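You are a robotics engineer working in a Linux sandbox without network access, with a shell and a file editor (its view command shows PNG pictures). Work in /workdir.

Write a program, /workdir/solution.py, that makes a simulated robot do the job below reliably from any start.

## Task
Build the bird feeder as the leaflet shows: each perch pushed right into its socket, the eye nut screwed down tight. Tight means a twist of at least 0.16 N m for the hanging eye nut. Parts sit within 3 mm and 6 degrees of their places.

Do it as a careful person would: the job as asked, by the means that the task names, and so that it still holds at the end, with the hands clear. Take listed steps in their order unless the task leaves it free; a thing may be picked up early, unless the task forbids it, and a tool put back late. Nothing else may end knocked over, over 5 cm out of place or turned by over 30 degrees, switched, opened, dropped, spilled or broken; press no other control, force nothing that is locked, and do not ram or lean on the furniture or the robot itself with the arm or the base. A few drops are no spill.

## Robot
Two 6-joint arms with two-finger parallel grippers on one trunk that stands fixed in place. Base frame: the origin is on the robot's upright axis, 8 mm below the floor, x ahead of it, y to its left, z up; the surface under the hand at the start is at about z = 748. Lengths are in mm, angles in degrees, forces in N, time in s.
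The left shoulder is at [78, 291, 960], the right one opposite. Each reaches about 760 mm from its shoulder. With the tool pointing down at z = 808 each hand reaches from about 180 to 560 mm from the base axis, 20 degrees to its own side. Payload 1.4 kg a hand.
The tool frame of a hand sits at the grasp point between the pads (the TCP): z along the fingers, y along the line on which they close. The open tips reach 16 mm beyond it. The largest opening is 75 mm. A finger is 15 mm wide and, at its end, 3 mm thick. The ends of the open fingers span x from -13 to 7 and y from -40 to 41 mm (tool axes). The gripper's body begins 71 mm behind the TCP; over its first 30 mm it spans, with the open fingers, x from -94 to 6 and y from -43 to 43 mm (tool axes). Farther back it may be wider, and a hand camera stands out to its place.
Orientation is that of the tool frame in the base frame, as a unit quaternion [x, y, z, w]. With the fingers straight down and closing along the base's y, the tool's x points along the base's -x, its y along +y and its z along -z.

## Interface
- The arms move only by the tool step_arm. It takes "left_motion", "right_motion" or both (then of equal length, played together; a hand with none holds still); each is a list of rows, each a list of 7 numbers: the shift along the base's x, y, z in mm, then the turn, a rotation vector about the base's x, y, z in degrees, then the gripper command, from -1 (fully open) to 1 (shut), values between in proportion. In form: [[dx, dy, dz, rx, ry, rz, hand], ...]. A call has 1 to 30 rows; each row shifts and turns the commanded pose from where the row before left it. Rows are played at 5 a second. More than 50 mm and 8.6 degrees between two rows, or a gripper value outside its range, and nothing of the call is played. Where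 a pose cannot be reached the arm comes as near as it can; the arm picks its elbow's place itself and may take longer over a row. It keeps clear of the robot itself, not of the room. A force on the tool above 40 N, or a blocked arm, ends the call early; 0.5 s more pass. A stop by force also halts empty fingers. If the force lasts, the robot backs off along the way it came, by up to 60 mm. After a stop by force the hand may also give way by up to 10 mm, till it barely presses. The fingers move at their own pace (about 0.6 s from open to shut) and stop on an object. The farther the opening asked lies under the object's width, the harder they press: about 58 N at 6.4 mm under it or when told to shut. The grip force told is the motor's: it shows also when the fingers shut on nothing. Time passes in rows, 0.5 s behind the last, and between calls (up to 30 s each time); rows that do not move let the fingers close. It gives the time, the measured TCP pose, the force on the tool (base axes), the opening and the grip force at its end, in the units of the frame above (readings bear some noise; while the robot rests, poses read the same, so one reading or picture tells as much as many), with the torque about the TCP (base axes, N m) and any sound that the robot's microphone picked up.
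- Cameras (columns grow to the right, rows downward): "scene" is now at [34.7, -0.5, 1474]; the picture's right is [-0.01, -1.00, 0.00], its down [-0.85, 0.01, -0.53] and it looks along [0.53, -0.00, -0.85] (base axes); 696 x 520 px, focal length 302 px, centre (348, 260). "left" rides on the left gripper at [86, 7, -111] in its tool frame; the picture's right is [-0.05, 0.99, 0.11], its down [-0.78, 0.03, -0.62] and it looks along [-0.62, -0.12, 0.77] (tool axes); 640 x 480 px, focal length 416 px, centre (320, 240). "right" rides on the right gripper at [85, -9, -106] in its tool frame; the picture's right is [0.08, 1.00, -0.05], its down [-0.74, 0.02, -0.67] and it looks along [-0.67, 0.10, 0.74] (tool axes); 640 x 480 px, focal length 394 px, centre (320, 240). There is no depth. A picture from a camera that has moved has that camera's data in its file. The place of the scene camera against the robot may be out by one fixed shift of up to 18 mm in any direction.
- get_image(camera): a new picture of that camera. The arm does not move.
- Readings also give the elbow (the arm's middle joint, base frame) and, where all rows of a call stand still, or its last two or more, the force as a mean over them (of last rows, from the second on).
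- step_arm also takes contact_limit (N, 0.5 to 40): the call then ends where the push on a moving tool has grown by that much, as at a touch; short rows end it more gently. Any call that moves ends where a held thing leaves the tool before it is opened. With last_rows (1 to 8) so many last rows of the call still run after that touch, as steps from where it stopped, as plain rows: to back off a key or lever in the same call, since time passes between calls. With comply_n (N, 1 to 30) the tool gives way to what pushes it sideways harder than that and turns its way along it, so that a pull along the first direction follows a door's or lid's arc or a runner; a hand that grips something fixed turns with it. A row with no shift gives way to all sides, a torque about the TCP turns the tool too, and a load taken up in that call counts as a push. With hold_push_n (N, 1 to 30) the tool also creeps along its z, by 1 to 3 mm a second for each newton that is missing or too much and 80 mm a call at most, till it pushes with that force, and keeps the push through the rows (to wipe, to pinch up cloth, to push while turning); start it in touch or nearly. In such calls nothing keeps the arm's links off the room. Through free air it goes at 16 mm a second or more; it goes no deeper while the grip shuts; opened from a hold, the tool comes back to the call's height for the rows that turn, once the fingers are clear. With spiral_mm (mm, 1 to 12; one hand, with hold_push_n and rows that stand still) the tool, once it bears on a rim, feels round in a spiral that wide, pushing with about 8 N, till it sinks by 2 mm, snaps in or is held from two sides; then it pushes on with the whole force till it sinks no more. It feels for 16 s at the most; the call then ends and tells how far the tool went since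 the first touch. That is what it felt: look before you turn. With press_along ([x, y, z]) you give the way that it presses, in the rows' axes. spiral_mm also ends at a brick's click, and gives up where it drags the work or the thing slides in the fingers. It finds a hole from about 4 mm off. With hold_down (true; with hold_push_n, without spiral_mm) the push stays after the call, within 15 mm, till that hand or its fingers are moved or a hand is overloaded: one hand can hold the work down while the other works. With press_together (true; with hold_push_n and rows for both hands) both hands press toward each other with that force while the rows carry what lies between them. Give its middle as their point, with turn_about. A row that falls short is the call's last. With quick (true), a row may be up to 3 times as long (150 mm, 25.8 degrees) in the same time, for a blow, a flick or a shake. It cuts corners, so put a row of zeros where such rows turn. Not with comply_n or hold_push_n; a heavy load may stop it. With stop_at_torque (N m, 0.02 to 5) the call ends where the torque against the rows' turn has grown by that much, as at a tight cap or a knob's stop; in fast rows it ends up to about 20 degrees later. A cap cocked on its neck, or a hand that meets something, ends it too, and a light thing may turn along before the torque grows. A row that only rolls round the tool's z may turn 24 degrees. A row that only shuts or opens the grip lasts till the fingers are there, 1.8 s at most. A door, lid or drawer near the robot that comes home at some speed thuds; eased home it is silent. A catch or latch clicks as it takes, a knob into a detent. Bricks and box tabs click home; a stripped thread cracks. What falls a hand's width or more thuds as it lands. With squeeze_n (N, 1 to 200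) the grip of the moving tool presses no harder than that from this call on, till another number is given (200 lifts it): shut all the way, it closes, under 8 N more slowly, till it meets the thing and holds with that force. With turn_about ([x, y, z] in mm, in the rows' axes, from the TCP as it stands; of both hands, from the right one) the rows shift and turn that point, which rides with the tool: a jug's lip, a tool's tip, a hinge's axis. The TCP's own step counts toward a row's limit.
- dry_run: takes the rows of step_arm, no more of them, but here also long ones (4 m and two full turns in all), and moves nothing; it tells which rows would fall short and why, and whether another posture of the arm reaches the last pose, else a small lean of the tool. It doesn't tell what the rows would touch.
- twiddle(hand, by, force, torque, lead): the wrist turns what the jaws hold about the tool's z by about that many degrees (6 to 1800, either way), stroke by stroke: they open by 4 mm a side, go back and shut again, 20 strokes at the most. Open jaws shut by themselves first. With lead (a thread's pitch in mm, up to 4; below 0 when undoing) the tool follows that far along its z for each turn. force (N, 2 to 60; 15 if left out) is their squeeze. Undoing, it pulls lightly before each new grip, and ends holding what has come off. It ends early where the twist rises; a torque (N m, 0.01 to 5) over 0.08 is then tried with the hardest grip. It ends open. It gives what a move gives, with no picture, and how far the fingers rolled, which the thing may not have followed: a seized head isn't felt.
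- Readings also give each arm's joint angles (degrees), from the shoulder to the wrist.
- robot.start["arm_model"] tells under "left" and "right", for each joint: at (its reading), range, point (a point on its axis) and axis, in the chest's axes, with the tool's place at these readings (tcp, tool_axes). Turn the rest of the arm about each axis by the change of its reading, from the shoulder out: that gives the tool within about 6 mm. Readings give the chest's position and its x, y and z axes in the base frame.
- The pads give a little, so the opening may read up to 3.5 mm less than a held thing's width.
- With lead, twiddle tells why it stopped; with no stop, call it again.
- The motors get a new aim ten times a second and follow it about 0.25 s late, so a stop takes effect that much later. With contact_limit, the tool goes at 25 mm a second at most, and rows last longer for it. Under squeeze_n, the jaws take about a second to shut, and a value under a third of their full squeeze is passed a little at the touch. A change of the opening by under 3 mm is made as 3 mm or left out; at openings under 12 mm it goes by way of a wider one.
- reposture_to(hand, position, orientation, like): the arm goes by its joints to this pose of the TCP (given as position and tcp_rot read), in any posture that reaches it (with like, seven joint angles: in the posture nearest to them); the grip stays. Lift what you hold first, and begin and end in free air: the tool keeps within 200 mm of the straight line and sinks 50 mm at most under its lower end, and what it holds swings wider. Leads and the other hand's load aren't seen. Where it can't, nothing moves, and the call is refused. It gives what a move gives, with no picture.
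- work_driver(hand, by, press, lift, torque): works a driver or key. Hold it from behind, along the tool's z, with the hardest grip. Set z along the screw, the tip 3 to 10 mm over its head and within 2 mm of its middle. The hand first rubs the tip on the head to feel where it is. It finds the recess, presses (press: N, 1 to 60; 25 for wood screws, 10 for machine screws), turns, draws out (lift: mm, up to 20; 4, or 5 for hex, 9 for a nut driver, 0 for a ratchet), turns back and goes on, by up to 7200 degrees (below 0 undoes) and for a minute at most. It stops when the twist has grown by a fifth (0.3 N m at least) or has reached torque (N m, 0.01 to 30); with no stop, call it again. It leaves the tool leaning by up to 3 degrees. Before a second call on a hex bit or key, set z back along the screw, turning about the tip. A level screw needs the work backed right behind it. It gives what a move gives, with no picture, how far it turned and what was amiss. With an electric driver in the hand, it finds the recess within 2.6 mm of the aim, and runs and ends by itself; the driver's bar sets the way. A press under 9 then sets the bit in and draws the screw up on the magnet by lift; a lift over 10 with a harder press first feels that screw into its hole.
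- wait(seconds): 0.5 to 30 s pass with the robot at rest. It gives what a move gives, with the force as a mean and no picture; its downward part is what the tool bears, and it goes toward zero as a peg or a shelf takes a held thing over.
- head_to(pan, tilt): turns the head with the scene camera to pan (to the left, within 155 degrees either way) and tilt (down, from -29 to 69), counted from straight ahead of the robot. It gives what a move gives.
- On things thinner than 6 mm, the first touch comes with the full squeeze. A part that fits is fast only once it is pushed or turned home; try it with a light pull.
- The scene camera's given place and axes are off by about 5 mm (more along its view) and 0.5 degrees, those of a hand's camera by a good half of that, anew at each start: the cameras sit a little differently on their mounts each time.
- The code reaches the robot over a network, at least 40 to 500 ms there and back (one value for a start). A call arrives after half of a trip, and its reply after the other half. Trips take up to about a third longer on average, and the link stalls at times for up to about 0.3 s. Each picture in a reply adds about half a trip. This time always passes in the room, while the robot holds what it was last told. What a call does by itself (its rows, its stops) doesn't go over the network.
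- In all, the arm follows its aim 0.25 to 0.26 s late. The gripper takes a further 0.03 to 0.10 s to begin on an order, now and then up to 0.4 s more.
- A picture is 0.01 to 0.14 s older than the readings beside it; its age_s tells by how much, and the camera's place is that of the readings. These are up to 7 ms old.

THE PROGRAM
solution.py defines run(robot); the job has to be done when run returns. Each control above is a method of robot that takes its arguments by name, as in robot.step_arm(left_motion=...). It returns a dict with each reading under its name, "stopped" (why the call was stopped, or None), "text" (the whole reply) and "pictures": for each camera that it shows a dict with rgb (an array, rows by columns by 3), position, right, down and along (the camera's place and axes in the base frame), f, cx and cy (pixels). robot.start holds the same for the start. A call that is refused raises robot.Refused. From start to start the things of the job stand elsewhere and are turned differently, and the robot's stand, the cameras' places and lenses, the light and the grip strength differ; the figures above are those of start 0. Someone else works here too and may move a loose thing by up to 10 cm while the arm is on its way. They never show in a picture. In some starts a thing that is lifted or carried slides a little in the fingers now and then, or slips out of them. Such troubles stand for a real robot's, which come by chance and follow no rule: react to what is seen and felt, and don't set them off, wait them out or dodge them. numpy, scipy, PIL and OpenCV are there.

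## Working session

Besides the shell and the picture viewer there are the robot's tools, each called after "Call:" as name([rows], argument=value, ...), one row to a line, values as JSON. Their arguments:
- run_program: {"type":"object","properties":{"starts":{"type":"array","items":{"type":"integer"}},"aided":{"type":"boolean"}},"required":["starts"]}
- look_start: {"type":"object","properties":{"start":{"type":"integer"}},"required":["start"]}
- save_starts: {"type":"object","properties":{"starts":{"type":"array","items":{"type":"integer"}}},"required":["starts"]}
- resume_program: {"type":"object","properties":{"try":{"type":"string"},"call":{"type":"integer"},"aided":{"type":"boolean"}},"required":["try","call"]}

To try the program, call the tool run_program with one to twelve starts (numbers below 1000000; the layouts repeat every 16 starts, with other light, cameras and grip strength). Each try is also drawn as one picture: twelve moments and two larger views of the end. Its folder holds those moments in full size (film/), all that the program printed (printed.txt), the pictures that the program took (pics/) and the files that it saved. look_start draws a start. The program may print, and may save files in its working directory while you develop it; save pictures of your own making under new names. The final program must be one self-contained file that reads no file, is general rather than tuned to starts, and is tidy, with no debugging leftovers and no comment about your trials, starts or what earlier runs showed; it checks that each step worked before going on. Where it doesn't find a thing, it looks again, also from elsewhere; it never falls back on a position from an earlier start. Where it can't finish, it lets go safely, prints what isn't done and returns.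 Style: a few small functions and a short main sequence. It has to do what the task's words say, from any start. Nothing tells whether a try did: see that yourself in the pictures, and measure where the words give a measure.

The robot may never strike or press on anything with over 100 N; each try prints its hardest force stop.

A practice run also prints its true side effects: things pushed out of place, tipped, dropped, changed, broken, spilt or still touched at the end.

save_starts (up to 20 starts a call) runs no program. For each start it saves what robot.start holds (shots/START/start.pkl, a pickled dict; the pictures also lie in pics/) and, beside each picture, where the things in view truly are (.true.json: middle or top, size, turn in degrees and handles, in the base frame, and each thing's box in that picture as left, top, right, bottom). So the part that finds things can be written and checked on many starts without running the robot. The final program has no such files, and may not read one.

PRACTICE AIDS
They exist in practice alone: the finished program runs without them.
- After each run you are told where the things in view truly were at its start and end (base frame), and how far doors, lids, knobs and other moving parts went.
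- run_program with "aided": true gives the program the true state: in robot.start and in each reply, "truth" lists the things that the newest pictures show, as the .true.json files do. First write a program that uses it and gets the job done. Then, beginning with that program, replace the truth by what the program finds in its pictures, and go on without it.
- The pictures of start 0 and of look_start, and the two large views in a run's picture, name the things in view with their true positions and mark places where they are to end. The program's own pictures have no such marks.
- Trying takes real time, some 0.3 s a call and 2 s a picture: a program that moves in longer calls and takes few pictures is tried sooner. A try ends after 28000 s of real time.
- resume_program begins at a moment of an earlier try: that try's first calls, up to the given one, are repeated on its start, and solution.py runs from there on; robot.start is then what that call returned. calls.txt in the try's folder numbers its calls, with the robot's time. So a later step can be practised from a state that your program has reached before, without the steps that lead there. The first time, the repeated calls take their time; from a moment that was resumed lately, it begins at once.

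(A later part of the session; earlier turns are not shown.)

```bash
cd /workdir && cat src/h_handling.py src/i_stack.py
```

```text
# ---------------------------------------------------------------- taking and placing parts

# How a part is held: the fingertips' height, how much higher they may be at full stretch, how deep they reach past
# its axis, its width, the jaws' opening around it, its weight, and how far the fingers lean while it is built in.
Hold = namedtuple("Hold", "height headroom depth width opening weight pitches", defaults=[(46, 52, 55, 58, 61, 64)])
HOLDS = {
    "base": Hold(35, 0, 11, 6, 30, 0, (58, 61, 64)),
    "cone": Hold(20.5, 8, 11, 15, 35, 0.3),
    "ring": Hold(32, 8, 15, 58, 75, 1.6),
    "tube": Hold(28, 11, 15, 58, 75, 0.45),
    "lid": Hold(13.5, 3.5, 10, 18, 38, 0.5),
    "roof": Hold(23, 5, 11, 23, 43, 0.8),
    "nut": Hold(3.5, 0, 8, 20, 62, 0.6, (60, 68, 76)),
    "perch": Hold(0, 0, 6.5, 8, 19, 0.05, (16, 24, 32, 40)),
}
# The turns of a part that make no difference to its place.
TURNS = {kind: spin(Z, np.arange(0, 360, 10)) for kind in SHAPES} | {
    "ring": spin(Z, (0, 180)), "perch": (spin(X, np.arange(0, 360, 15))[:, None] @ spin(Z, (0, 180))).reshape(-1, 4, 4)}
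IN_HAND = np.array([1.3, 1.3, 1.3, 2.5, 2.5, 2.5])


def backed(tools, length):
    return tools @ slide(Z, -length)


def raised(tools, height):
    return slide(Z, height) @ tools


def poised(kind, tools):
    """The tool poses from which the last stretch to these grips begins."""
    if kind != "perch":
        return backed(tools, 22)
    return pose(14 * unit(Z - tools[..., 2:3, 1] * tools[..., :3, 1])) @ tools


def carrying(arm, place):
    """The tool pose at which the arm's load is at this place."""
    return place @ inv(arm.load.local())


def crossing(heading, pitch, height, depth):
    """Tool poses whose fingers cross a part's z axis at this height and end so deep behind it."""
    return slide(Z, height) @ aimed(heading, pitch) @ slide(Z, depth - 16)


def upright_grips(heading, pitch, height, depth):
    """Like crossing, for the height of the fingers' lowest corner."""
    return crossing(heading, pitch, height + depth * np.cos(pitch * RAD) + 5.5 * np.sin(pitch * RAD), depth)


def building_grips(world, kind):
    """Tool poses in a part's frame: a row for each of its turns, a column for each style of grip."""
    height, depth = HOLDS[kind].height * world.scale, HOLDS[kind].depth
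    offset, pitch = grid({"ring": np.arange(-90, 90, 10), "perch": (-16, -11, -5)}.get(kind, [0]), HOLDS[kind].pitches)
    if kind == "perch":
        return TURNS[kind][:, None] @ slide(X, offset) @ crossing(0, pitch, height, depth)
    return TURNS[kind][:, None] @ (crossing if kind == "nut" else upright_grips)(offset, pitch, height, depth)


def carrying_grips(world, kind, stretched):
    """Tool poses in the frame of a part that is only to be shifted; stretched ones are less sure but reach farther."""
    if kind == "nut":
        heading, pitch = grid((-15, 0, 15, 75, 105, 165, 180, 195, 255, 285) if stretched else (90, 270), (0, 20, 35, 45, 50))
        middle = slide(Y, (-22 + 14 * abs(np.sin(heading * RAD))) * world.scale)
        return inv(lying(world, kind)) @ middle @ upright_grips(heading, pitch, 1, 8)
    if kind == "perch":
        return crossing(*grid((0, 180), (0, 20, 40)), 0, 7)
    hold = HOLDS[kind]
    height, depth = (hold.height + hold.headroom, 6) if stretched else (hold.height, hold.depth)
    return upright_grips(*grid(np.arange(0, 360, 10), (0, 20, 40, 52, 58, 63, 67)), height * world.scale, depth)


def lying(world, kind):
    """The pose of a part that rests on the table at its origin."""
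    return pose((0, 0, 13.9 * world.scale), 106 * X) if kind == "nut" else slide(Z, 4 * world.scale * (kind == "perch"))


def scenery(world, *ignore):
    """Points on everything but the arms and the ignored parts."""
    return np.vstack([part.cloud() for part in world.parts if part not in ignore] + [world.fixtures])


def taking_ease(world, arm, part, place, grips):
    tools = place @ grips
    stages = [tools, poised(part.kind, tools), backed(tools, 70), raised(tools, 45)]
    return ease(world, arm, stages, scenery(world, part), HOLDS[part.kind].opening)


def placing_poses(stages, grips):
    """The tool poses that take a part through its stages and then leave it."""
    return [stage @ grips for stage in stages] + [backed(stages[-1] @ grips, 70)]


def wanted_grips(world, arm, kind, stages, points):
    """The grips with which an arm can take a part through these stages, and how easily."""
    grips = building_grips(world, kind)
    worth = ease(world, arm, placing_poses(stages, grips.reshape(-1, 4, 4)), points, HOLDS[kind].opening)
    worth = worth.reshape(len(grips), -1).max(0)
    return grips[:, worth > 0].reshape(-1, 4, 4), np.tile(worth[worth > 0], len(grips))


def best_turn(world, arm, stages, grip, points):
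    """The turn of the load with which it goes through its stages most easily."""
    turns = TURNS[arm.load.kind]
    return turns[ease(world, arm, placing_poses(stages, turns @ grip), points, HOLDS[arm.load.kind].opening).argmax()]


def best_grip(world, part, place, wanted):
    """Score, arm and grip for taking a part from a place. wanted gives each arm's grips and their worth."""
    best = 0, None, None
    for arm, (grips, worth) in wanted.items():
        if len(grips):
            if part.kind == "perch" and origin(place)[2] < world.level + 9:
                grips = backed(grips, 5.6 / np.maximum(-(place @ grips)[:, 2, 2], 0.6))
            taking = taking_ease(world, arm, part, place, grips)
            score = np.minimum(taking, worth) + 0.1 * (taking + worth) * (np.minimum(taking, worth) > 0)
            if score.max() > best[0]:
                best = score.max(), arm, grips[score.argmax()]
    return best


def free_places(world, part, count):
    """Some poses in which the part could lie on the table, well away from everything else."""
    spots = box(np.arange(240, 700, 10), np.arange(-500, 501, 10), [0])
    radius = np.ptp(CLOUDS[part.kind], axis=0).max() / 2
    gaps = cKDTree(scenery(world, part)[:, :2]).query(spots[:, :2])[0] - radius
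    spots = spots[(gaps > 22) & (((spots + Z) @ world.area.T).max(1) < -radius / 2)]
    if not len(spots):
        return []
    yaws = np.outer(world.rng.uniform(0, 360, count), Z)
    return world.table.pose() @ pose(world.rng.choice(spots, count), yaws) @ lying(world, part.kind)


def clasp(world, arm, part, grip, squeeze):
    """Shuts the jaws on a part; grip is the tool's pose in the part's frame."""
    arm.grip, loose = HOLDS[part.kind].opening, part in world.loose()
    travel(world, arm, arm.solve(backed(part.pose() @ grip, 70))[0])
    if loose:
        part.scatter(2, 4)
    view = world.view(arm)
    if (fit_all(view, world.parts)[part] or 0) < 0.55 and loose:
        world.lose(part)
        detect(view, part, 1.8)
        raise Trouble(f"the {part.kind} is not where it was")
    settle(world, arm, poised(part.kind, part.pose() @ grip), 3)
    look(world, arm, [part])
    reached = settle(world, arm, part.pose() @ grip) < 4.5
    if reached:
        on_table = apply(arm.pose(), FINGER[0].corners)[:, 2].min() < world.level + 3
        if on_table:
            bear(world, {arm: -2 * Z}, 2)
        set_jaws(world, arm, 0, squeeze_n=squeeze)
        if on_table:
            bear(world, {arm: 0}, 2)
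    note("grip", part.kind, arm.opening, difference(part.pose() @ grip, arm.pose()))
    if not reached or arm.opening < HOLDS[part.kind].width * world.scale - 4:
        let_go(world, arm, part.kind)
        if loose:
            world.lose(part)
        raise Trouble(f"the jaws missed the {part.kind}")


def let_go(world, arm, kind):
    arm.lag.carry(0)
    bear(world, {arm: 0}, 3)
    set_jaws(world, arm, HOLDS[kind].opening)
    glide(world, arm, backed(arm.pose(), 70))


def grasp(world, arm, part, grip, lift=45):
    """Takes hold of a part and lifts it."""
    tool = part.pose() @ grip
    make_way(world, world.other(arm), body_cloud(arm, [tool, backed(tool, 70), raised(tool, 45)]))
    clasp(world, arm, part, grip, 40 if part.kind == "perch" else 25)
    part.put(arm, part.pose(), IN_HAND)
    arm.load = part
    arm.lag.carry(HOLDS[part.kind].weight)
    centre_load(arm)
    if lift:
        glide(world, arm, raised(arm.pose(), lift))


def centre_load(arm):
    """Tells the belief that the jaws keep the axis of their load in the plane midway between them."""
    local, axis = arm.load.local(), X if arm.load.kind == "perch" else Z
    points = np.outer(origin(inv(local)) @ axis + np.array([-30, 30]), axis)
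    jacobian = np.zeros((2, len(arm.belief.mean)))
    jacobian[:, arm.load.index] = np.c_[[local[1, :3]] * 2, np.cross(points, local[1, :3]) * RAD]
    arm.belief.observe(jacobian, -apply(local, points)[:, 1], (1, 1))


def release(world, arm, place, parent=None, spread=None):
    """Lets go of the load, which is then at about this place, on another part or on the table."""
    part, arm.load = arm.load, None
    if parent:
        part.put(parent, place, spread)
    else:
        part.lay(place, 3)
    let_go(world, arm, part.kind)


def set_down(world, arm, place):
    """Puts the load down at a place on the table."""
    make_way(world, world.other(arm), body_cloud(arm, [carrying(arm, place), backed(carrying(arm, place), 70)]))
    travel(world, arm, arm.solve(carrying(arm, raised(place, 45)))[0])
    look(world, arm)
    glide(world, arm, carrying(arm, raised(place, -2)), 5)
    release(world, arm, place)
    look(world, arm)


def relay(world, part, rating):
    """Carries a part to the place on the table that rating likes best."""
    for stretched in (False, True):
        grips = carrying_grips(world, part.kind, stretched)
        scores = {arm: taking_ease(world, arm, part, part.pose(), grips) for arm in world.arms}
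        if np.max(list(scores.values())) > 0:
            break
    takers = {arm: (grips[score > 0], score[score > 0]) for arm, score in scores.items()}
    plans = []
    for place in free_places(world, part, 150):
        score, arm, grip = best_grip(world, part, place, takers)
        if score > 0:
            plans.append((min(score + 5, rating(place)), arm, grip, place))
        if sum(plan[0] > 1 for plan in plans) > 8:
            break
    score, arm, grip, place = max(plans, key=lambda plan: plan[0], default=[0] * 4)
    if score <= 0:
        raise Trouble(f"there is no way to shift the {part.kind}")
    note("RELAY", part.kind, score, arm.name, origin(place), azimuth(place[:3, 0]), len(plans))
    grasp(world, arm, part, grip)
    set_down(world, arm, place)


def fetch(world, part, wanted):
    """Gets a part into a hand by one of the wanted grips, by way of another place if need be."""
    for _ in range(3):
        score, arm, grip = best_grip(world, part, part.pose(), wanted)
        if score > 0:
            note("FETCH", part.kind, score, arm.name, azimuth((part.pose() @ grip)[:3, 2]), np.arccos(-grip[2, 2]) / RAD)
            grasp(world, arm, part, grip)
            return arm, grip
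        relay(world, part, lambda place: best_grip(world, part, place, wanted)[0])
    raise Trouble(f"the {part.kind} cannot be taken the right way")


def watch(world, arm):
    """Looks at the stack and the load with both hands. A load that fits badly may have slid, and is sought more widely."""
    views = [world.view(eye) for eye in (arm, world.other(arm))]
    for view in views:
        fit_all(view, world.stack)
    before, trials = world.belief.state(), []
    for doubt, handicap in ((0.3, 0), (2, 0.15), (5, 0.2)):
        world.belief.restore(before)
        arm.load.loosen(doubt * IN_HAND)
        centre_load(arm)
        shares = [fit_all(view, [arm.load])[arm.load] for view in (views[::-1] if arm.load.kind == "perch" else views)]
        trials.append((np.mean([share for share in shares if share is not None] or [0]) - handicap, world.belief.state()))
        if trials[-1][0] > 0.7:
            break
    world.belief.restore(max(trials, key=lambda trial: trial[0])[1])
    note("watch", np.array([trial[0] for trial in trials]), world.belief.mean[arm.load.index])


def line_up(world, arm, place, lead, way, tolerance):
    """Brings the load to 5 mm short of place(), until its lead point is seen to lie on the line along way."""
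    for attempt in range(6):
        settle(world, arm, carrying(arm, slide(way, -5) @ place()), 1.3)
        watch(world, arm)
        miss = apply(place(), lead) - apply(arm.load.pose(), lead)
        note("line up", miss)
        if norm(np.cross(miss, way)) < tolerance * (1 + attempt / 4):
            break


def enter(world, arm, place, lead, way, tolerance):
    """Feels the load, lead point first, into an opening that it meets at place() on its way."""

    def depth():
        return (apply(arm.load.pose(), lead) - apply(place(), lead)) @ way

    for attempt in range(5):
        line_up(world, arm, place, lead, way, tolerance)
        settle(world, arm, carrying(arm, slide(way, 2.5) @ place()), tries=1)
        note("thrust", depth())
        bear(world, {arm: 2 * way}, 3)
        for radius in (2, 4):
            note("pressed", depth())
            if depth() < 4:
                stir(world, arm, way, radius)
        bear(world, {arm: 0}, 2)
        note("entered", depth(), apply(arm.load.pose(), lead) - apply(place(), lead))
        if depth() > 3.3:
            watch(world, arm)
            if depth() > 2.5 and norm(np.cross(apply(arm.load.pose(), lead) - apply(place(), lead), way)) < 5:
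                return
        glide(world, arm, slide(way, -6 - depth()) @ arm.pose(), 4)
        world.stack[0].scatter(0.5)
        watch(world, arm)
    raise Trouble(f"the {arm.load.kind} does not go in")


# ---------------------------------------------------------------- the stack on the rod

# The height of each part's foot in the stack; for the nut, where its thread begins.
SEATS = (0, 3.9, 4.7, 55.9, 99.3, 150.5, 192.8, 199.3, ROD_TOP - 8)
# Where the narrow bores begin over the foot, and how deep the wide parts reach into each other.
BORES, SPIGOT = {"cone": 0, "lid": 0, "roof": 19.9, "nut": 0}, 6.5


def on_rod(world, height):
    return pose(origin(world.stack[0].pose()) + height * world.scale * Z, world.line * Z)


def rod_stages(world, kind, seat):
    """A part's poses on its way from over the rod down to its seat."""
    return [on_rod(world, height) for height in np.linspace(ROD_TOP + 28 - BORES.get(kind, 0), seat, 4)]


def attend(world, arm, target, tools):
    """Goes to the first of the tool poses and lets the other arm watch the target from the side."""
    keep_out = body_cloud(arm, tools)
    make_way(world, world.other(arm), keep_out)
    travel(world, arm, arm.solve(tools[0])[0])
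    stand_by(world, world.other(arm), target, azimuth(target - origin(tools[-1] @ arm.camera_mount)), keep_out)


def stack(world, kind):
    """Puts the next part over the rod and on its seat."""
    base, seat = world.stack[0], SEATS[len(world.stack)]
    end = seat + 4 if kind == "nut" else seat
    part = min(world.loose(kind), key=lambda part: norm(origin(part.pose()) - origin(base.pose())))
    stages = rod_stages(world, kind, end)
    arm, grip = fetch(world, part, {arm: wanted_grips(world, arm, kind, stages, scenery(world, part)) for arm in world.arms})
    turn = best_turn(world, arm, stages, grip, scenery(world, part))
    focus = origin(on_rod(world, ROD_TOP - 10 if kind in BORES else seat + 15))
    attend(world, arm, focus, placing_poses(rod_stages(world, kind, end), turn @ inv(part.local())))
    watch(world, arm)
    meeting = ROD_TOP - BORES[kind] if kind in BORES else seat + SPIGOT
    if kind not in BORES:
        glide(world, arm, carrying(arm, on_rod(world, seat + 45) @ turn), 15)
        watch(world, arm)
    enter(world, arm, lambda: on_rod(world, meeting) @ turn, BORES.get(kind, 0) * Z, -Z, 1.2)
    if kind != "nut":
        if kind in BORES:
            glide(world, arm, carrying(arm, on_rod(world, seat + 10) @ turn), 15)
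        glide(world, arm, carrying(arm, on_rod(world, seat - 2) @ turn), 3)
        bear(world, {arm: -2 * Z}, 3)
        note("seat", difference(part.pose(), on_rod(world, seat) @ turn))
    release(world, arm, on_rod(world, seat) @ turn, base, (0.5, 0.5, 3, 2, 2, 3))
    base.scatter(1)
    for eye in world.arms:
        look(world, eye, world.stack + [part])
    error = difference(part.pose(), on_rod(world, seat) @ turn)
    note("PLACED", kind, error)
    if error[2] > 2 + end - seat or norm(error[3:5]) > 4:
        raise Trouble(f"the {kind} is not on its seat")
    part.put(base, raised(on_rod(world, seat), error[2]) @ turn @ spin(Z, error[5]), (0.6, 0.6, 0.5, 0.2, 0.2, 2))
    world.stack.append(part)
```

```bash
cd /workdir && cat src/j_perch.py src/k_nut.py src/m_survey.py src/z_main.py; cat exp.py; cat solution.py
```

```text
# ---------------------------------------------------------------- the perches

PERCH_SEAT, PERCH_TRAVEL = 63.7, 19.3
HOLD_DOWN, FIRM_PUSH = 12, 12
RING_PLAY = (0.5, 0.5, 0.2, 0.5, 0.5, 2.5)


def in_socket(world, ring, short=0):
    """The pose of a perch that points at the ring pose from its -x side and is so far short of its seat."""
    return ring @ pose(np.array([-PERCH_SEAT - short, 0, SOCKET_HEIGHT]) * world.scale)


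def socket_stages(world, ring):
    return [raised(in_socket(world, ring, 40), 20), in_socket(world, ring, 30), in_socket(world, ring)]


def best_hold(world, arm, ring, points):
    """Score and grip for holding a ring pose away from its -x side, but so that the camera still sees that side."""
    grips = building_grips(world, "ring")[1]
    grips = grips[abs(azimuth(grips[:, :3, 2])) < 145]
    scores = ease(world, arm, placing_poses([ring], grips), points, WIDE_OPEN)
    best = (np.minimum(scores, 6) * (100 - abs(abs(azimuth(grips[:, :3, 2])) - 132)) + scores).argmax()
    return scores[best], grips[best]


def plan_perch(world, ring, points):
    """Score, pushing arm, its wanted grips, the other's hold and all obstacles, for the -x socket of a ring pose."""
    plans = [(0, None, None, None, None)]
    for arm in world.arms:
        score, hold = best_hold(world, world.other(arm), ring, points)
        if score > 0:
            crowd = np.vstack([points, body_cloud(world.other(arm), [ring @ hold]), apply(ring, CLOUDS["ring"] * world.scale)])
            grips, worth = wanted_grips(world, arm, "perch", socket_stages(world, ring), crowd)
            plans.append((min(score, worth.max(initial=0)), arm, {arm: (grips, worth)}, hold, crowd))
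    return max(plans, key=lambda plan: plan[0])


def line_ease(world, line, points):
    """How easily all four perches can be pushed in if they lie along this line."""
    score = 99
    for seat, side in zip(*grid((SEATS[2], SEATS[4]), (0, 180))):
        if score > 0:
            score = min(score, plan_perch(world, on_rod(world, seat) @ spin(Z, line + side - world.line), points)[0])
    return score


def choose_line(world):
    """Settles along which line the perches will lie, and makes room for the hands if there is none."""
    lines = np.arange(0, 180, 10)
    for attempt in range(8):
        scores = np.array([line_ease(world, line, scenery(world, *world.loose("cone"))) for line in lines])
        world.line = lines[(scores * (4 + (np.roll(scores, 1) > 0) + (np.roll(scores, -1) > 0))).argmax()]
        note("LINE", world.line, scores.round().astype(int))
        if scores.max() > 2 / (1 + attempt):
            return
        make_room(world)
    raise Trouble("there is no room for the perches")


def make_room(world):
    """Drags the base to where both arms reach it, or else shifts the part that is nearest to it."""
    base = world.stack[0]
    here, shifts = origin(base.pose()) * (1, 1, 0), box(np.arange(-100, 101, 10), np.arange(-100, 101, 10), [0])
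    gaps = cKDTree(scenery(world, *world.stack)[:, :2]).query(np.linspace(here + 0 * shifts, here + shifts, 6)[..., :2])[0]
    ranges = np.max([norm((here + shifts - origin(arm.mount))[:, :2], axis=1) for arm in world.arms], 0)
    costs = np.maximum(ranges, 660) + 0.1 * norm(shifts, axis=1) + 9 * np.maximum(95 - gaps[1:].min(0), 0)
    costs += 9 * np.maximum(((here + shifts + Z) @ world.area.T).max(1), 0)
    if len(world.stack) == 1 and costs.min() < costs[len(costs) // 2] - 20:
        drag_base(world, shifts[costs.argmin()])
    else:
        nearest = min(world.loose(*set(KIT) - {"perch"}), key=lambda part: norm((part.cloud() - here)[:, :2], axis=1).min())
        relay(world, nearest, lambda place: norm((origin(place) - here)[:2]) / 20 - 12)


def drag_base(world, shift):
    base, grips = world.stack[0], building_grips(world, "base").reshape(-1, 4, 4)
    goal = pose(shift) @ base.pose()
    wanted = {arm: (grips, taking_ease(world, arm, base, goal, grips)) for arm in world.arms}
    score, arm, grip = best_grip(world, base, base.pose(), wanted)
    if score <= 0:
        raise Trouble("the base cannot be taken")
    note("DRAG", shift, score, arm.name)
    grasp(world, arm, base, grip, lift=0)
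    tool = pose(shift) @ arm.pose()
    bear(world, {arm: 3 * unit(shift)}, 2)
    glide(world, arm, tool, pace=6)
    bear(world, {arm: 0}, 2)
    note("dragged", difference(goal, base.pose()))
    release(world, arm, pose(np.r_[origin(base.pose())[:2], world.level]))
    look(world, arm)


def claim(world, perch, mine, theirs):
    """High for a perch that is easy to take with my grips and hard to take with the other arm's."""
    own, other = (best_grip(world, perch, perch.pose(), wanted)[0] for wanted in (mine, theirs))
    return 3 * min(own, 3) + 0.2 * own - min(other, 5)


def facing(world, side):
    """The pose of the uppermost ring, turned so that one or the other socket lies on its -x side."""
    return world.stack[-1].pose() @ spin(Z, side)


def shortfall(world, side, perch):
    """By how much a perch stands farther out of a socket than it should."""
    return -(inv(in_socket(world, facing(world, side))) @ perch.pose())[0, 3]


def offer_perch(world, side, arm, wanted, crowd):
    """Brings a loose perch before a socket, and tells how it is turned."""
    holder = world.other(arm)
    perch = max(world.loose("perch"), key=lambda perch: claim(world, perch, wanted, {holder: wanted[arm]}))
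    grip = fetch(world, perch, wanted)[1]
    stages = socket_stages(world, facing(world, side))
    turn = best_turn(world, arm, stages, grip, crowd)
    tools = placing_poses(stages, turn @ inv(perch.local()))
    make_way(world, holder, body_cloud(arm, tools))
    travel(world, arm, arm.solve(tools[0])[0])
    look(world, arm, world.stack)
    return turn


def retake_perch(world, side, arm, wanted, perch):
    """Takes hold of a perch that sticks in its socket, and tells how it is turned."""
    score, _, grip = best_grip(world, perch, perch.pose(), wanted)
    if score <= 0:
        raise Trouble("a perch cannot be taken again")
    grasp(world, arm, perch, grip, lift=0)
    local = inv(in_socket(world, facing(world, side))) @ perch.pose()
    return max(TURNS["perch"], key=lambda turn: (turn * local).sum())


def push_home(world, side, arm, turn):
    """Slides the perch down its socket and pushes it firmly home, shaking it so that it doesn't jam."""
    holder, way = world.other(arm), facing(world, side)[:3, 0]
    bear(world, {arm: 2 * way, holder: -6 * Z - 3 * way}, 3)
    glide(world, arm, carrying(arm, in_socket(world, facing(world, side)) @ turn), 4)
    note("slid", origin(inv(in_socket(world, facing(world, side))) @ arm.load.pose()))
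    for _ in range(3):
        bear(world, {arm: FIRM_PUSH * way, holder: -HOLD_DOWN * Z - FIRM_PUSH * way}, 20, arm)
        note("pushed", origin(inv(in_socket(world, facing(world, side))) @ arm.load.pose()), norm(arm.force))
        bear(world, {arm: 0, holder: 0})
        note("relaxed", origin(inv(in_socket(world, facing(world, side))) @ arm.load.pose()))
        if shortfall(world, side, arm.load) < 1:
            break


def inspect_perch(world, side, arm, perch):
    """Measures from the side how deep a perch sits."""
    world.stack[0].scatter(2)
    world.stack[-1].loosen(RING_PLAY)
    seen = look(world, world.other(arm), world.stack + [perch])[perch]
    note("oblique", shortfall(world, side, perch))
    stand_by(world, arm, origin(perch.pose()), azimuth(perch.pose()[:3, 0]))
    if not (look(world, arm, world.stack + [perch])[perch] or seen):
        world.lose(perch)
        raise Trouble("a perch is not in its socket")
    world.pushed.append(perch)
    note("PERCHED", shortfall(world, side, perch), azimuth(world.stack[-1].pose()[:3, 0]))
    if shortfall(world, side, perch) > 1.3 * world.pushed.count(perch):
        raise Trouble("a perch is not home")


def fit_perch(world, side):
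    """Pushes a perch into one socket of the uppermost ring, which the other hand holds against the push."""
    ring = world.stack[-1]
    begun = [part for part in world.parts if part.parent is ring and shortfall(world, side, part) > -PERCH_SEAT]
    score, arm, wanted, hold, crowd = plan_perch(world, facing(world, side), scenery(world, ring, *begun))
    if score <= 0:
        raise Trouble("there is no room to push a perch in")
    note("PERCH", side, score, arm.name)
    turn = retake_perch(world, side, arm, wanted, *begun) if begun else offer_perch(world, side, arm, wanted, crowd)
    perch, holder = arm.load, world.other(arm)
    clasp(world, holder, ring, spin(Z, side) @ hold, 40)
    world.stack[0].scatter(0.5)
    ring.loosen(RING_PLAY)
    perch.loosen(IN_HAND)
    watch(world, arm)
    if not begun:
        glide(world, arm, carrying(arm, in_socket(world, facing(world, side), PERCH_TRAVEL + 10) @ turn), 8)
        watch(world, arm)
        enter(world, arm, lambda: in_socket(world, facing(world, side), PERCH_TRAVEL - 1) @ turn,
              turn[0, :3] * PERCH_HALF * world.scale, facing(world, side)[:3, 0], 1.2)
    push_home(world, side, arm, turn)
    release(world, arm, in_socket(world, facing(world, side)), ring, (4, 0.6, 0.6, 0, 1.5, 1.5))
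    let_go(world, holder, "ring")
    inspect_perch(world, side, arm, perch)


def true_up(world):
    """Turns the upper ring until its perches lie over the lower ones."""
    lower, upper = world.stack[2], world.stack[4]
    for _ in range(4):
        error = wrap(azimuth(lower.pose()[:3, 0]) - azimuth(upper.pose()[:3, 0]), 180)
        note("TRUE UP", error)
        if abs(error) < 2:
            return
        grips = building_grips(world, "ring").reshape(-1, 4, 4)
        _, arm, grip = best_grip(world, upper, upper.pose(), {arm: (grips, 12) for arm in world.arms})
        make_way(world, world.other(arm), body_cloud(arm, placing_poses([upper.pose()], grip)))
        clasp(world, arm, upper, grip, 25)
        glide(world, arm, upper.pose() @ spin(Z, error) @ inv(upper.pose()) @ arm.pose())
        upper.put(world.stack[0], upper.pose() @ spin(Z, error), (0.6, 0.6, 0.5, 0.2, 0.2, 3))
        lower.loosen((0, 0, 0, 0, 0, 2))
        let_go(world, arm, "ring")
        look(world, arm)
    raise Trouble("the perches are not in one line")


# ---------------------------------------------------------------- the eye nut

ROOF_TOP, EYE_OPENING, RIM_LEAD, TIGHT = 35.4, 50, 4, 0.25


def on_eye(world, heading):
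    """Tool poses with the nut's eye between the jaws."""
    return pose(world.stack[-1].point(0, 0, 30)) @ crossing(heading, 68, 0, 13)


def stroke_start(world):
    """The arm and the heading from which a quarter turn clockwise is easiest."""
    headings, plans = np.arange(-180, 180, 10), []
    for arm in world.arms:
        scores = ease(world, arm, placing_poses([np.eye(4)], on_eye(world, headings)), scenery(world, world.stack[-1]), EYE_OPENING)
        scores = np.min([np.roll(scores, shift) for shift in range(-1, 11)], 0)
        plans.append((scores.max(), arm, headings[scores.argmax()]))
    note("STROKES", [(round(plan[0], 2), plan[2]) for plan in plans])
    return max(plans, key=lambda plan: plan[0])[1:]


def firm_stroke(world, arm, start, end, twists):
    """Turns in short steps, pressing the base onto the table, and tells whether the nut became tight.

    twists gathers the readings; their median is what the joints' friction adds to them."""
    width = arm.opening
    bear(world, {arm: -15 * Z})
    for heading in np.linspace(start, end, int((start - end) / 7) + 2)[1:]:
        twists.append(glide(world, arm, on_eye(world, heading))[arm.name + "_torque"][2])
        note("twist", heading, twists[-1], arm.opening)
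        if np.mean(twists[-2:]) > TIGHT + np.clip(np.median(twists), 0, 0.2) or arm.opening < width - 1.2:
            return True
    return False


def screw_down(world):
    """Turns the eye a quarter at a time, gripping its faces and its rim by turns, until it is tight."""
    base, roof, nut = world.stack[0], *world.stack[-2:]
    arm, first = stroke_start(world)
    skew = (first - azimuth(nut.pose()[:3, 0])) % 180
    start, rim, twists = first - skew % 90, skew >= 90, []
    attend(world, arm, nut.point(0, 0, 0), [backed(on_eye(world, start), 70), *on_eye(world, first - np.array([0, 90, 45]))])
    set_jaws(world, arm, EYE_OPENING)
    for _ in range(32):
        for eye in world.arms:
            look(world, eye, [roof, nut])
        gap = nut.point(0, 0, 0)[2] - roof.point(0, 0, ROOF_TOP)[2]
        firm, lead = gap < 0.9 or len(twists) > 0, RIM_LEAD * rim
        settle(world, arm, on_eye(world, start + lead))
        set_jaws(world, arm, 0, squeeze_n=200 if firm else 20)
        note("STROKE", rim, gap, arm.opening)
        if firm:
            tight = firm_stroke(world, arm, start + lead, first - 90 + lead, twists)
        else:
            bear(world, {arm: -1.5 * Z}, 1)
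            glide(world, arm, on_eye(world, first - 90 + lead))
        bear(world, {arm: 0}, 5 if firm else 1)
        set_jaws(world, arm, EYE_OPENING)
        if firm and tight:
            return glide(world, arm, backed(arm.pose(), 70))
        nut.put(base, pose(nut.point(0, 0, -0.25), (first - 90 * (not rim)) * Z), (0.3, 0.3, 0.5, 0.2, 0.2, 2))
        base.scatter(0.5)
        start, rim = first, not rim
    raise Trouble("the nut does not get tight")


# ---------------------------------------------------------------- looking round

LOOKOUTS = [(-28, 370), (-35, 220), (5, 370), (10, 220), (35, 220)]


def scan(world, arm, standard):
    """Checks the known parts in a new picture and searches it for the missing ones."""
    view = world.view(arm)
    shares = fit_all(view, world.parts)
    patches = Scan(view)
    for part in world.loose():
        presence = patches.presence(part)
        if presence is not None and shares[part] is not None and (presence < 0.15 or shares[part] < 0.6):
            note("LOST", part.kind, presence, shares[part], origin(part.pose()))
            world.lose(part)
    for part in sorted(world.missing, key=lambda part: KIT.index(part.kind)):
        detect(view, part, standard)


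def survey(world, thorough):
    """Looks with the head, then with the hands from above: everywhere, or until nothing is missing."""
    for standard in (1.85, 1.65, 1.45):
        for arm in world.arms:
            hover(world, arm)
        for pan in (0, 28, -28):
            world.call("head_to", pan=pan, tilt=56)
            scan(world, None, standard)
        for arm in world.arms:
            for lookout in LOOKOUTS:
                if thorough or world.missing:
                    hover(world, arm, *lookout)
                    scan(world, arm, standard)
            hover(world, arm)
        if not world.missing:
            return
        thorough = False
    raise Trouble(f"a {world.missing[0].kind} is nowhere to be seen")


def map_room(world):
    """Takes the space among the parts as free table, and fences off what lies beyond it and the perches' rest."""
    centres = np.array([origin(part.pose())[:2] for part in world.parts], np.float32)
    world.area = ConvexHull(centres).equations
    frame = pose(world.level * Z, wrap(azimuth(world.grain) + 90, 180) * Z)
    spread = apply(inv(frame), scenery(world)[:-len(world.fixtures)])
    (near, right, _), (far, left, _) = spread.min(0) - (0, 250, 0), spread.max(0) + (60, 250, 0)
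    heights = np.arange(0, 241, 40)
    fence = np.vstack([box([far], np.arange(right, left, 30), heights), box(np.arange(near, far, 30), (right, left), heights)])
    perches = np.array([perch.pose() for perch in world.loose("perch")])
    yaws = azimuth(perches[:, :3, 0])
    rest = pose(np.r_[origin(perches).mean(0)[:2], world.level], (yaws[0] + np.median(wrap(yaws - yaws[0], 180))) * Z)
    rails = box((-30, -24, 24, 30), np.arange(-78, 79, 4), [15.5])
    world.fixtures = np.vstack([PLATFORM, apply(frame, fence), apply(rest, rails)])
    world.stack = world.loose("base")
    note("ROOM", azimuth(frame[:3, 0]), world.scale, world.level)


# ---------------------------------------------------------------- the job

def put_aside(world, arm):
    """Takes the load off the rod, if it is on it, and puts it down at a free place."""
    part, top = arm.load, on_rod(world, ROD_TOP + 25)
    if norm((origin(part.pose()) - origin(top))[:2]) < 25:
        glide(world, arm, raised(arm.pose(), (origin(top) - origin(part.pose()))[2]))
    grips = {arm: (inv(part.local())[None], 12)}
    set_down(world, arm, max(free_places(world, part, 150), key=lambda place: best_grip(world, part, raised(place, 4), grips)[0]))


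def recover(world):
    """Empties both hands and finds again whatever has gone astray."""
    bear(world, {arm: 0 for arm in world.arms})
    for arm in world.arms:
        if arm.load and arm.opening < 3:
            world.lose(arm.load)
            arm.load = None
        if not arm.load and not arm.grip:
            set_jaws(world, arm, min(arm.opening + 20, WIDE_OPEN))
            glide(world, arm, backed(arm.pose(), 70))
    for arm in world.arms:
        if arm.load:
            put_aside(world, arm)
    survey(world, False)


def insist(world, step, *arguments):
    """Does one step of the job, and starts it afresh after a mishap."""
    for attempt in range(5):
        try:
            if attempt:
                recover(world)
            return step(world, *arguments)
        except Trouble as trouble:
            note("TROUBLE", trouble)
            last = trouble
    raise last


STEPS = [
    ("finding the parts", survey, True),
    ("mapping the table", map_room),
    ("making room round the base", choose_line),
    ("cone", stack, "cone"),
    ("lower ring", stack, "ring"),
    ("first perch", fit_perch, 0),
    ("second perch", fit_perch, 180),
    ("lower tube", stack, "tube"),
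    ("upper ring", stack, "ring"),
    ("third perch", fit_perch, 0),
    ("fourth perch", fit_perch, 180),
    ("lining up the perches", true_up),
    ("upper tube", stack, "tube"),
    ("lid", stack, "lid"),
    ("roof", stack, "roof"),
    ("eye nut", stack, "nut"),
    ("tightening the nut", screw_down),
]
def experiment(robot):
    w=World(robot)
    for name,step,*a in STEPS:
        note('STEP',name); insist(w,step,*a); dev.checkpoint(w,name.replace(' ','_'))
    for arm in w.arms: hover(w,arm)
    for arm in w.arms+[None]: w.view(arm)
    note('DONE'); print('DONE')
import os; os.environ.setdefault("OMP_NUM_THREADS","1"); os.environ.setdefault("OPENBLAS_NUM_THREADS","1")
import sys; sys.dont_write_bytecode=True; sys.path.insert(0,'/workdir/tools')
def run(robot):
    import dev; S=dev.load(); ns=S.__dict__; ns['dev']=dev
    exec(compile(open('/workdir/exp.py').read(),'/workdir/exp.py','exec'),ns)
    try: ns['experiment'](dev.rig(S,robot))
    except Exception:
        import traceback; S.note(traceback.format_exc()); print(traceback.format_exc().splitlines()[-1])
```

```bash
cd /workdir && cat src/e_vision.py src/l_detect.py
```

```text
# ---------------------------------------------------------------- fitting parts to pictures

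GAMMA = 1.6
EDGE_COLOURS = np.array([(0.2, 0.3, 0.1), (-1.5, 1.5, 0), (0, 1, -1)], np.float32)


def sample(image, pixels):
    pixels = pixels.astype(np.float32)
    return cv2.remap(image, pixels[..., 0], pixels[..., 1], cv2.INTER_LINEAR, borderMode=cv2.BORDER_REPLICATE)


class View:
    """A picture, the camera that took it, and where the robot blocks the sight."""

    def __init__(self, world, picture, camera):
        self.world, self.camera, self.rgb = world, camera, picture["rgb"]
        self.focal, self.centre = picture["f"], np.array([picture["cx"], picture["cy"]]) - 0.5
        self.light = cv2.GaussianBlur(self.rgb.astype(np.float32) ** GAMMA, (0, 0), 0.7)
        self.robot_depth = self.draw_robot()

    def project(self, local):
        return local[..., :2] / np.maximum(local[..., 2:], 1) * self.focal + self.centre

    def draw_robot(self):
        depth = np.full(self.rgb.shape[:2], np.inf, np.float32)
        eye, outlines = inv(self.camera.pose()), []
        for arm in self.world.arms:
            pieces = arm.pieces(arm.joints, arm.opening)
            for hull, frame in pieces[:5] if arm.camera is self.camera else pieces:
                corners = apply(eye @ frame, hull.corners)
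                if corners[:, 2].max() > 20:
                    outlines.append((corners[:, 2].min(), self.project(corners).clip(-3000, 3000)))
        for near, pixels in sorted(outlines, key=lambda outline: -outline[0]):
            cv2.fillConvexPoly(depth, cv2.convexHull(pixels.astype(np.int32)), float(near))
        return cv2.erode(depth, np.ones((9, 9), np.uint8))

    def edges(self, part):
        """The rows of the part's edges that should show in this picture."""
        camera, shape = self.camera.pose(), part.shape()
        eye = apply(inv(shape), origin(camera))
        step = np.clip(4 * norm(eye - CLOUDS[part.kind], axis=1).min() / self.focal, 1.2, 5)
        rows = np.vstack([solid.edges(eye, step) for solid in SHAPES[part.kind]])
        local = apply(inv(camera) @ shape, rows[:, :3])
        pixels = self.project(local)
        keep = (local[:, 2] > 40) & (pixels > 4).all(1) & (pixels < np.array(self.rgb.shape[1::-1]) - 5).all(1)
        if not (part.kind == "perch" and part.parent is self.camera.parent):
            keep[keep] = self.robot_depth[tuple(pixels[keep, ::-1].astype(int).T)] > local[keep, 2]
        for other in self.world.parts:
            if keep.any() and (other.kind != "tube" or other is part):
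                back = inv(other.shape())
                for solid in SHAPES[other.kind]:
                    keep[keep] = ~solid.hides(apply(back @ shape, rows[keep, :3]), apply(back, origin(camera)))
        return rows[keep]

    def outline(self, part, rows):
        """Pixels, outward normals and pixel motion (per shift, turn and growth of the part) of edge rows."""
        shape = inv(self.camera.pose()) @ part.shape()
        local, scale = apply(shape, rows[:, :3]), self.world.scale
        optics = np.concatenate([np.tile(np.eye(2), (len(rows), 1, 1)), -(local[:, :2] / local[:, 2:])[..., None]], 2)
        moves = optics * self.focal / local[:, 2, None, None] @ shape[:3, :3]
        tangents, outward = (np.einsum("nij,nj->ni", moves, rows[:, k:k + 3]) for k in (3, 6))
        normals = unit(tangents[:, ::-1] * (1, -1))
        normals *= np.where((normals * outward).sum(1, keepdims=True) < 0, -1, 1)
        motion = [moves / scale, np.cross(rows[:, None, :3], moves) * RAD, moves @ rows[:, :3, None] / scale]
        return self.project(local), normals, np.concatenate(motion, 2)

    def profiles(self, pixels, normals, reach):
        """Edge strength along each normal, at half-pixel steps from -reach to reach."""
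        steps = np.arange(-reach - 0.5, reach + 0.6, 0.5)
        line = pixels[:, None] + steps[:, None] * normals[:, None]
        sideways = normals[:, None, ::-1] * (1, -1)
        light = np.mean([sample(self.light, line + offset * sideways) for offset in (-1.5, 0, 1.5)], 0)
        level = (cv2.blur(light, (35, 1)) ** (1 / GAMMA) + 15) ** GAMMA
        return norm((light[:, 2:] - light[:, :-2]) / level[:, 1:-1] @ EDGE_COLOURS.T, axis=2) / GAMMA

    def match(self, pixels, normals, reach):
        """The offset to the best edge near each pixel, and the trust in it."""
        strength = self.profiles(pixels, normals, reach + 1)
        steps = np.arange(-reach - 0.5, reach + 0.6, 0.5)
        before, middle, after = strength[:, :-2], strength[:, 1:-1], strength[:, 2:]
        peaks = ((middle >= before) & (middle > after)) * middle
        best = np.arange(len(pixels)), (np.minimum(peaks, 0.12) * np.exp(-(steps / reach) ** 2)).argmax(1)
        bend = np.minimum(before - 2 * middle + after, -1e-9)[best]
        offsets = steps[best[1]] + np.clip(0.25 * (before - after)[best] / bend, -0.5, 0.5)
        return offsets, np.clip(peaks[best] / 0.04 - 0.4, 0, 1)

    def contrast(self, pixels, normals, width):
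        """How evenly the inside of each outline differs in colour from its outside."""
        free = np.isinf(self.robot_depth).astype(np.float32)[..., None]
        tones = np.log(self.rgb.astype(np.float32) + 12)
        tones = np.dstack([tones - 0.7 * tones.mean(2, keepdims=True), free]) * free
        size = int(width) * 2 + 1
        blurred = cv2.blur(tones, (size, size))
        inner, outer = (sample(blurred, pixels + side * width * normals) for side in (-1, 1))
        steps = inner[..., :3] * outer[..., 3:] - outer[..., :3] * inner[..., 3:]
        return norm((steps / (norm(steps, axis=-1, keepdims=True) + 0.2)).mean(1), axis=-1)


def relative_jacobian(view, part):
    """How shift, turn and growth of a part against a camera depend on the belief."""
    motion = inv(adjoint(part.pose())) @ (part.jacobian() - view.camera.jacobian())
    return np.vstack([motion, np.eye(motion.shape[1])[view.world.growth]])


def search(view, part, rows, jacobian):
    """Tries poses all over the part's uncertainty and moves the mean to the one that fits best."""
    belief, rng = view.world.belief, view.world.rng
    values, vectors = np.linalg.eigh(jacobian @ belief.cov @ jacobian.T)
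    root = vectors * np.sqrt(np.maximum(values, 0))
    pixels, normals, motion = view.outline(part, rows[::len(rows) // 150 + 1])
    motion = motion @ root
    across = np.einsum("ni,nij->nj", normals, motion)
    stiffness, axes = np.linalg.eigh(across.T @ across / len(across))
    spread = np.sqrt(np.maximum(stiffness, 1e-9))
    best, blur = np.zeros(7), 1.3 * spread.max()
    while blur > 0.8:
        steps = (rng.normal(size=(900, 7)) * np.minimum(1.3, blur / spread)) @ axes.T
        tries = best + np.vstack([np.zeros(7), steps])
        if blur > 9 and part.kind != "perch" and np.ptp(pixels, axis=0).min() > 25:
            rim = rows[::len(rows) // 150 + 1, 9] > 0
            shifted = pixels[rim] + np.einsum("nij,kj->kni", motion[rim], tries)
            scores = view.contrast(shifted, normals[rim], blur / 4)
        else:
            reach = int(3 * blur + 2)
            strength = np.minimum(view.profiles(pixels + motion @ best, normals, reach), 0.1) * 10
            strength = cv2.GaussianBlur(strength.astype(np.float32), (0, 1), max(blur / 3, 0.8))
            columns = np.rint(2 * ((tries - best) @ across.T + reach)).astype(int).clip(0, 4 * reach)
            scores = strength[np.arange(len(pixels)), columns].mean(1)
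        best = tries[(scores * (1 - 0.006 * (tries ** 2).sum(1))).argmax()]
        blur /= 2
    belief.mean = belief.mean + belief.cov @ jacobian.T @ np.linalg.pinv(root, 1e-5).T @ best


def refine(view, part, rows, jacobian, prior):
    """Pulls the part's edges onto the picture's. Gives the information gained and the share that fits.

    Blur may swell or shrink a silhouette by a part of a pixel, which is fitted along."""
    belief, swelling = view.world.belief, 0
    for reach in (3, 2, 2, 2):
        pixels, normals, motion = view.outline(part, rows)
        offsets, trust = view.match(pixels, normals, reach)
        misfits = offsets - swelling * rows[:, 9]
        weights = trust / (1 + (misfits / (0.3 * reach)) ** 2)
        weights *= 6 * min(1, 25 / (weights.sum() + 1e-9))
        slopes = np.c_[np.einsum("ni,nij->nj", normals, motion), rows[:, 9]]
        normal, pulls = slopes.T @ (slopes * weights[:, None]), slopes.T @ (weights * offsets)
        coupling, before = normal[:7, 7] / (normal[7, 7] + 10), belief.mean
        information, pull = normal[:7, :7] - np.outer(coupling, normal[7, :7]), pulls[:7] - coupling * pulls[7]
        belief.mean = prior + belief.gain(jacobian, information) @ (pull + information @ jacobian @ (before - prior))
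        swelling = pulls[7] / (normal[7, 7] + 10) - coupling @ jacobian @ (belief.mean - before)
    return information, np.average((abs(misfits) < 1) * trust, weights=(1 + 2 * rows[:, 9]) * (0.5 + trust))


def fit(view, part):
    """Updates the belief from one part in one picture, and gives the share of its edges that fit.

    None: it is out of sight. 0: it is not where it was expected."""
    belief, prior = view.world.belief, view.world.belief.mean
    rows = view.edges(part)
    if rows[:, 9].sum() < 20:
        return None
    jacobian = relative_jacobian(view, part)
    search(view, part, rows, jacobian)
    rows = view.edges(part)
    if rows[:, 9].sum() >= 20:
        information, share = refine(view, part, rows, jacobian, prior)
        step = jacobian @ (belief.mean - prior)
        surprise = step @ np.linalg.pinv(jacobian @ belief.cov @ jacobian.T, 1e-10) @ step
        trace(view, part, rows, share, surprise)
        if share > 0.5 and surprise < 40:
            belief.tighten(jacobian, information)
            return share
    belief.mean = prior
    return 0


def fit_all(view, parts):
    """The shares that fit gives for several parts. As a false first fit misleads the rest, other orders are tried too."""
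    belief, trials = view.world.belief, []
    before, order = belief.state(), list(parts)
    for _ in range(3):
        belief.restore(before)
        shares = dict.fromkeys(parts) | {part: fit(view, part) for part in order}
        order = [part for part in order if shares[part] is not None]
        trials.append((sum(shares[part] for part in order), shares, belief.state()))
        if all(shares[part] > 0.74 for part in order):
            break
        order = order[1:] + order[:1]
    _, shares, state = max(trials, key=lambda trial: trial[0])
    belief.restore(state)
    trace_all(view, shares, len(trials))
    return shares


# ---------------------------------------------------------------- finding loose parts

# Weights on log RGB that give about 1 for a part against the table, the least that they give,
# and the range of the part's brightness against the table.
TINTS = {"base": ((-2, 2, 0), 0.4, -9, 0.1), "roof": ((-2, 2, 0), 0.4, -9, 0.1), "ring": ((-2, 2, 0), 0.4, -9, -0.25),
         "lid": ((1.6, -1.6, 0), 0.42, -9, 0), "cone": ((0.7, 1, -1.7), -0.1, -0.2, 9), "tube": ((-3, -0.4, 3), 0.3, -0.45, 9),
         "nut": ((1.2, 1, -2.2), 0.1, -9, 0.15), "perch": ((0, 0.7, 0.7), 0, -0.5, 9)}
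ODDNESS = np.float32([(-6.6, 6.6, 0), (1.65, 1.65, -3.3), (0, 2.3, 0)])


def stances(world, kind):
    """The poses in which a part can rest on the table at its origin; the usual one comes first."""
    return lying(world, kind)[None]


def centroid(polygon):
    moments = cv2.moments(polygon)
    return np.array([moments["m10"], moments["m01"]]) / (moments["m00"] + 1e-9)


def overlap(first, second, excused=0):
    common = cv2.intersectConvexConvex(first, second)[0]
    return common / max(cv2.contourArea(first) + cv2.contourArea(second) - common - excused, common + 1e-9)


class Scan:
    """A view seen as patches that stand out from the table, whose grain is taken out of the picture."""

    def __init__(self, view):
        self.view, self.world, self.camera = view, view.world, view.camera.pose()
        self.plane = np.r_[np.c_[view.focal * np.eye(2), view.centre], [Z]] @ (inv(self.camera) @ self.world.table.pose())[:3, [0, 1, 3]]
        tones, free = np.log(cv2.GaussianBlur(view.rgb.astype(np.float32), (0, 0), 0.8) + 8), self.open_to_sight()
        spots = box(np.arange(200, 800, 7), np.arange(-600, 601, 7), [1])
        spots = spots[(spots @ self.world.area.T).max(1) < 40]
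        spots = spots[sample(np.pad(np.float32(free[1:-1, 1:-1]), 1), self.pixels(spots[None]))[0] > 0.9]
        self.tones = None
        if len(spots) > 60:
            tones -= np.median(sample(tones, self.pixels(spots[None]))[0], 0)
            self.table = norm(np.diff(tones), axis=2) < 0.25
            if self.world.grain is None:
                self.world.grain = self.grain(tones, spots)
            self.tones = tones - self.bare_table(tones, free & self.table & (tones[..., 1] > -0.35))
            self.oddness = np.sqrt(cv2.GaussianBlur(((self.tones @ ODDNESS.T) ** 2).sum(2), (0, 0), 0.8))
            self.backdrop = cv2.dilate(self.wider_than(np.uint8(self.oddness > 0.35), 65), np.ones((3, 3), np.uint8)) > 0

    def pixels(self, spots):
        image = spots @ self.plane.T
        return image[..., :2] / np.maximum(image[..., 2:], 1e-3)

    def grain(self, tones, spots):
        """The direction in which the table's colour changes least."""
        ways = spin(Z, np.arange(0, 180, 0.5))[:, None, :3, 0]
        ahead, behind = (sample(tones, self.pixels(spots + length * ways)) for length in (12, -12))
        return ways[np.minimum(norm(ahead - behind, axis=2), 0.15).mean(1).argmin(), 0]

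    def bare_table(self, tones, bare):
        """The table's own colour at each pixel: the mean of the bare table along the grain."""
        layers = np.dstack([tones, bare]) * bare[..., None]
        total = sum(cv2.warpPerspective(layers, self.plane @ (np.eye(3) + np.outer(length * self.world.grain, Z)) @ inv(self.plane),
                                        bare.shape[::-1]) for length in np.r_[-75:-20:10, 25:80:10])
        return total[..., :3] / (total[..., 3:] + 0.2)

    def silhouette(self, kind, place):
        cloud = CLOUDS[kind][CLOUDS[kind][:, 2] < (12 if kind == "base" else 99)] * self.world.scale
        return cv2.convexHull(self.view.project(apply(inv(self.camera) @ place, cloud)).clip(-3000, 3000).astype(np.float32))

    def filled(self, polygon, growth=0):
        mask = cv2.fillConvexPoly(np.zeros(self.view.rgb.shape[:2], np.uint8), np.rint(polygon).astype(np.int32), 1)
        return cv2.dilate(mask, np.ones((2 * growth + 1,) * 2, np.uint8)) > 0

    def open_to_sight(self, *ignore):
        """The pixels that neither the robot nor a known part covers."""
        covered = [self.filled(self.silhouette(part.kind, part.pose()), 1) for part in self.world.parts if part not in ignore]
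        return np.isinf(self.view.robot_depth) & ~np.any(covered, 0)

    def wider_than(self, cue, width):
        """What is left of a cue where things narrower than so many millimetres are taken out."""
        size = int(width * self.view.focal / (origin(self.camera)[2] - self.world.level)) | 1
        return cv2.morphologyEx(cue, cv2.MORPH_OPEN, np.ones((size, size), np.uint8))

    def likeness(self, kind):
        likeness = self.tones @ np.float32(TINTS[kind][0])
        return likeness - self.wider_than(likeness, 12) if kind == "perch" else likeness

    def presence(self, part):
        """How well a part stands out where it is believed to be; None if that can't be seen."""
        polygon = self.silhouette(part.kind, part.pose())
        inside, around = (self.filled(polygon, growth) & self.open_to_sight(part) for growth in (0, 7))
        if self.tones is None or inside.sum() < 0.7 * cv2.contourArea(polygon) + 5 or around.sum() < inside.sum() + 20:
            return None
        return max(np.clip(cue[inside], 0, 1).mean() - np.clip(np.median(cue[around & ~inside]), 0, 1)
                   for cue in (self.likeness(part.kind), self.oddness))

    def on_plane(self, pixel, height):
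        ray = self.camera[:3, :3] @ np.r_[(pixel - self.view.centre) / self.view.focal, 1]
        return origin(self.camera) + ray * (self.world.level + height - origin(self.camera)[2]) / min(ray[2], -1e-3)

    def patches(self, kind):
        """The outlines and the strength of patches that have about a part's colour and size and lie on the table."""
        likeness, free, (_, least, darkest, brightest) = self.likeness(kind), self.open_to_sight(), TINTS[kind]
        cues = likeness, likeness * ~self.backdrop, self.oddness, self.oddness * ~self.backdrop
        for mask in [cue > level for cue in cues for level in (0.25, 0.37, 0.55, 0.8, 1.1)]:
            for contour in cv2.findContours(np.uint8(mask & free), cv2.RETR_LIST, cv2.CHAIN_APPROX_SIMPLE)[0]:
                if cv2.contourArea(contour, oriented=True) > -12:
                    continue
                polygon = cv2.convexHull(np.float32(contour + [(0.5, 0), (-0.5, 0), (0, 0.5), (0, -0.5)]).reshape(-1, 2))
                spot = self.on_plane(centroid(polygon), 15)
                expected = self.silhouette(kind, pose(spot - 15 * Z) @ lying(self.world, kind))
                if 180 < spot[0] < 900 and abs(spot[1]) < 700 and 0.35 < cv2.contourArea(polygon) / (cv2.contourArea(expected) + 1) < 2.2:
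                    inside, around = self.filled(polygon), self.filled(polygon, 6) & ~self.filled(polygon, 2)
                    strength = min(likeness[inside].mean(), 1)
                    if (strength > least and darkest < np.median(self.tones[inside, 1]) < brightest
                            and free[inside].mean() > 0.8 and self.table[around].mean() > 0.4):
                        yield polygon, strength

    def covers(self, kind, polygon, lift):
        """Poses, so high over the table, in which a part lies centred on a patch."""
        for stance in stances(self.world, kind):
            height = apply(stance, CLOUDS[kind])[:, 2].clip(0, 58).mean() + lift
            spot = self.on_plane(centroid(polygon), height)
            for yaw in {"ring": range(0, 180, 10), "perch": range(0, 180, 5), "nut": range(0, 360, 15)}.get(kind, [0]):
                place = pose(spot + (lift - height) * Z, yaw * Z) @ stance
                yield pose(spot - self.on_plane(centroid(self.silhouette(kind, place)), height)) @ place

    def completed(self, kind, polygon, place):
        """The best overlap with a patch, and the pose for it, if the rest of the part may lie where it can't be made out."""
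        blind, trials = (self.backdrop | ~self.open_to_sight()) & ~self.filled(polygon), []
        for shifted in pose(box(range(-14, 15, 7), range(-14, 15, 7), [0])) @ place:
            silhouette = self.silhouette(kind, shifted)
            trials.append((overlap(polygon, silhouette, 0.7 * np.count_nonzero(blind & self.filled(silhouette))), shifted))
        return max(trials, key=lambda trial: trial[0])

    def candidates(self, kind):
        """For the best patches, a score and the pose in which a part covers them best."""
        found, best = [], []
        for polygon, strength in self.patches(kind):
            bonus = (0.5 if kind == "perch" else 0.3) * strength
            for place in self.covers(kind, polygon, 11.7 * (kind == "perch" and strength > 0.5)):
                found.append((overlap(polygon, self.silhouette(kind, place)) + bonus, bonus, polygon, place))
        for score, bonus, polygon, place in sorted(found, key=lambda entry: -entry[0]):
            if score > 0.65 and len(best) < 6 and all(norm(origin(place) - origin(other)) > 20 for _, other in best):
                score, place = self.completed(kind, polygon, place)
                best.append((score + bonus, place))
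        return best


def in_row(world, place, others):
    """Whether another perch lies beside this place, as they do on their rest."""
    return any(abs(local[0, 0]) > 0.94 and abs(local[0, 3]) < 20 and abs(abs(local[1, 3]) - 36) < 8
               for local in [inv(place) @ other for other in others + [perch.pose() for perch in world.loose("perch")]])


def sighted(view, part, place):
    """Tells the belief that a part lies on the table in the direction in which a camera sees this place."""
    part.lay(place, 4)
    part.scatter(100)
    ray = unit(apply(inv(place), origin(view.camera.pose())))
    view.world.belief.tighten(relative_jacobian(view, part)[:3], (np.eye(3) - np.outer(ray, ray)) / 12)


def detect(view, part, standard):
    """Searches a picture for a missing part. It is taken to be at the best patch, if that is up to the standard."""
    world, scan, trials = view.world, Scan(view), []
    before, candidates = world.belief.state(), scan.candidates(part.kind) if scan.tones is not None else []
    for score, place in candidates:
        if part.kind == "perch" and not in_row(world, place, [other for _, other in candidates]):
            score -= 0.3
        sighted(view, part, place)
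        world.parts.append(part)
        trials.append((score + (fit(view, part) or 0), part.nominal, world.belief.state()))
        trace_trial(view, part, score, trials[-1][0] - score)
        world.parts.remove(part)
        world.belief.restore(before)
    score, part.nominal, state = max(trials, key=lambda trial: trial[0], default=(0, part.nominal, None))
    if score > standard:
        world.belief.restore(state)
        part.scatter(3, 6)
        world.missing.remove(part)
        world.parts.append(part)
        note("found", part.kind, score, origin(part.pose()))
```

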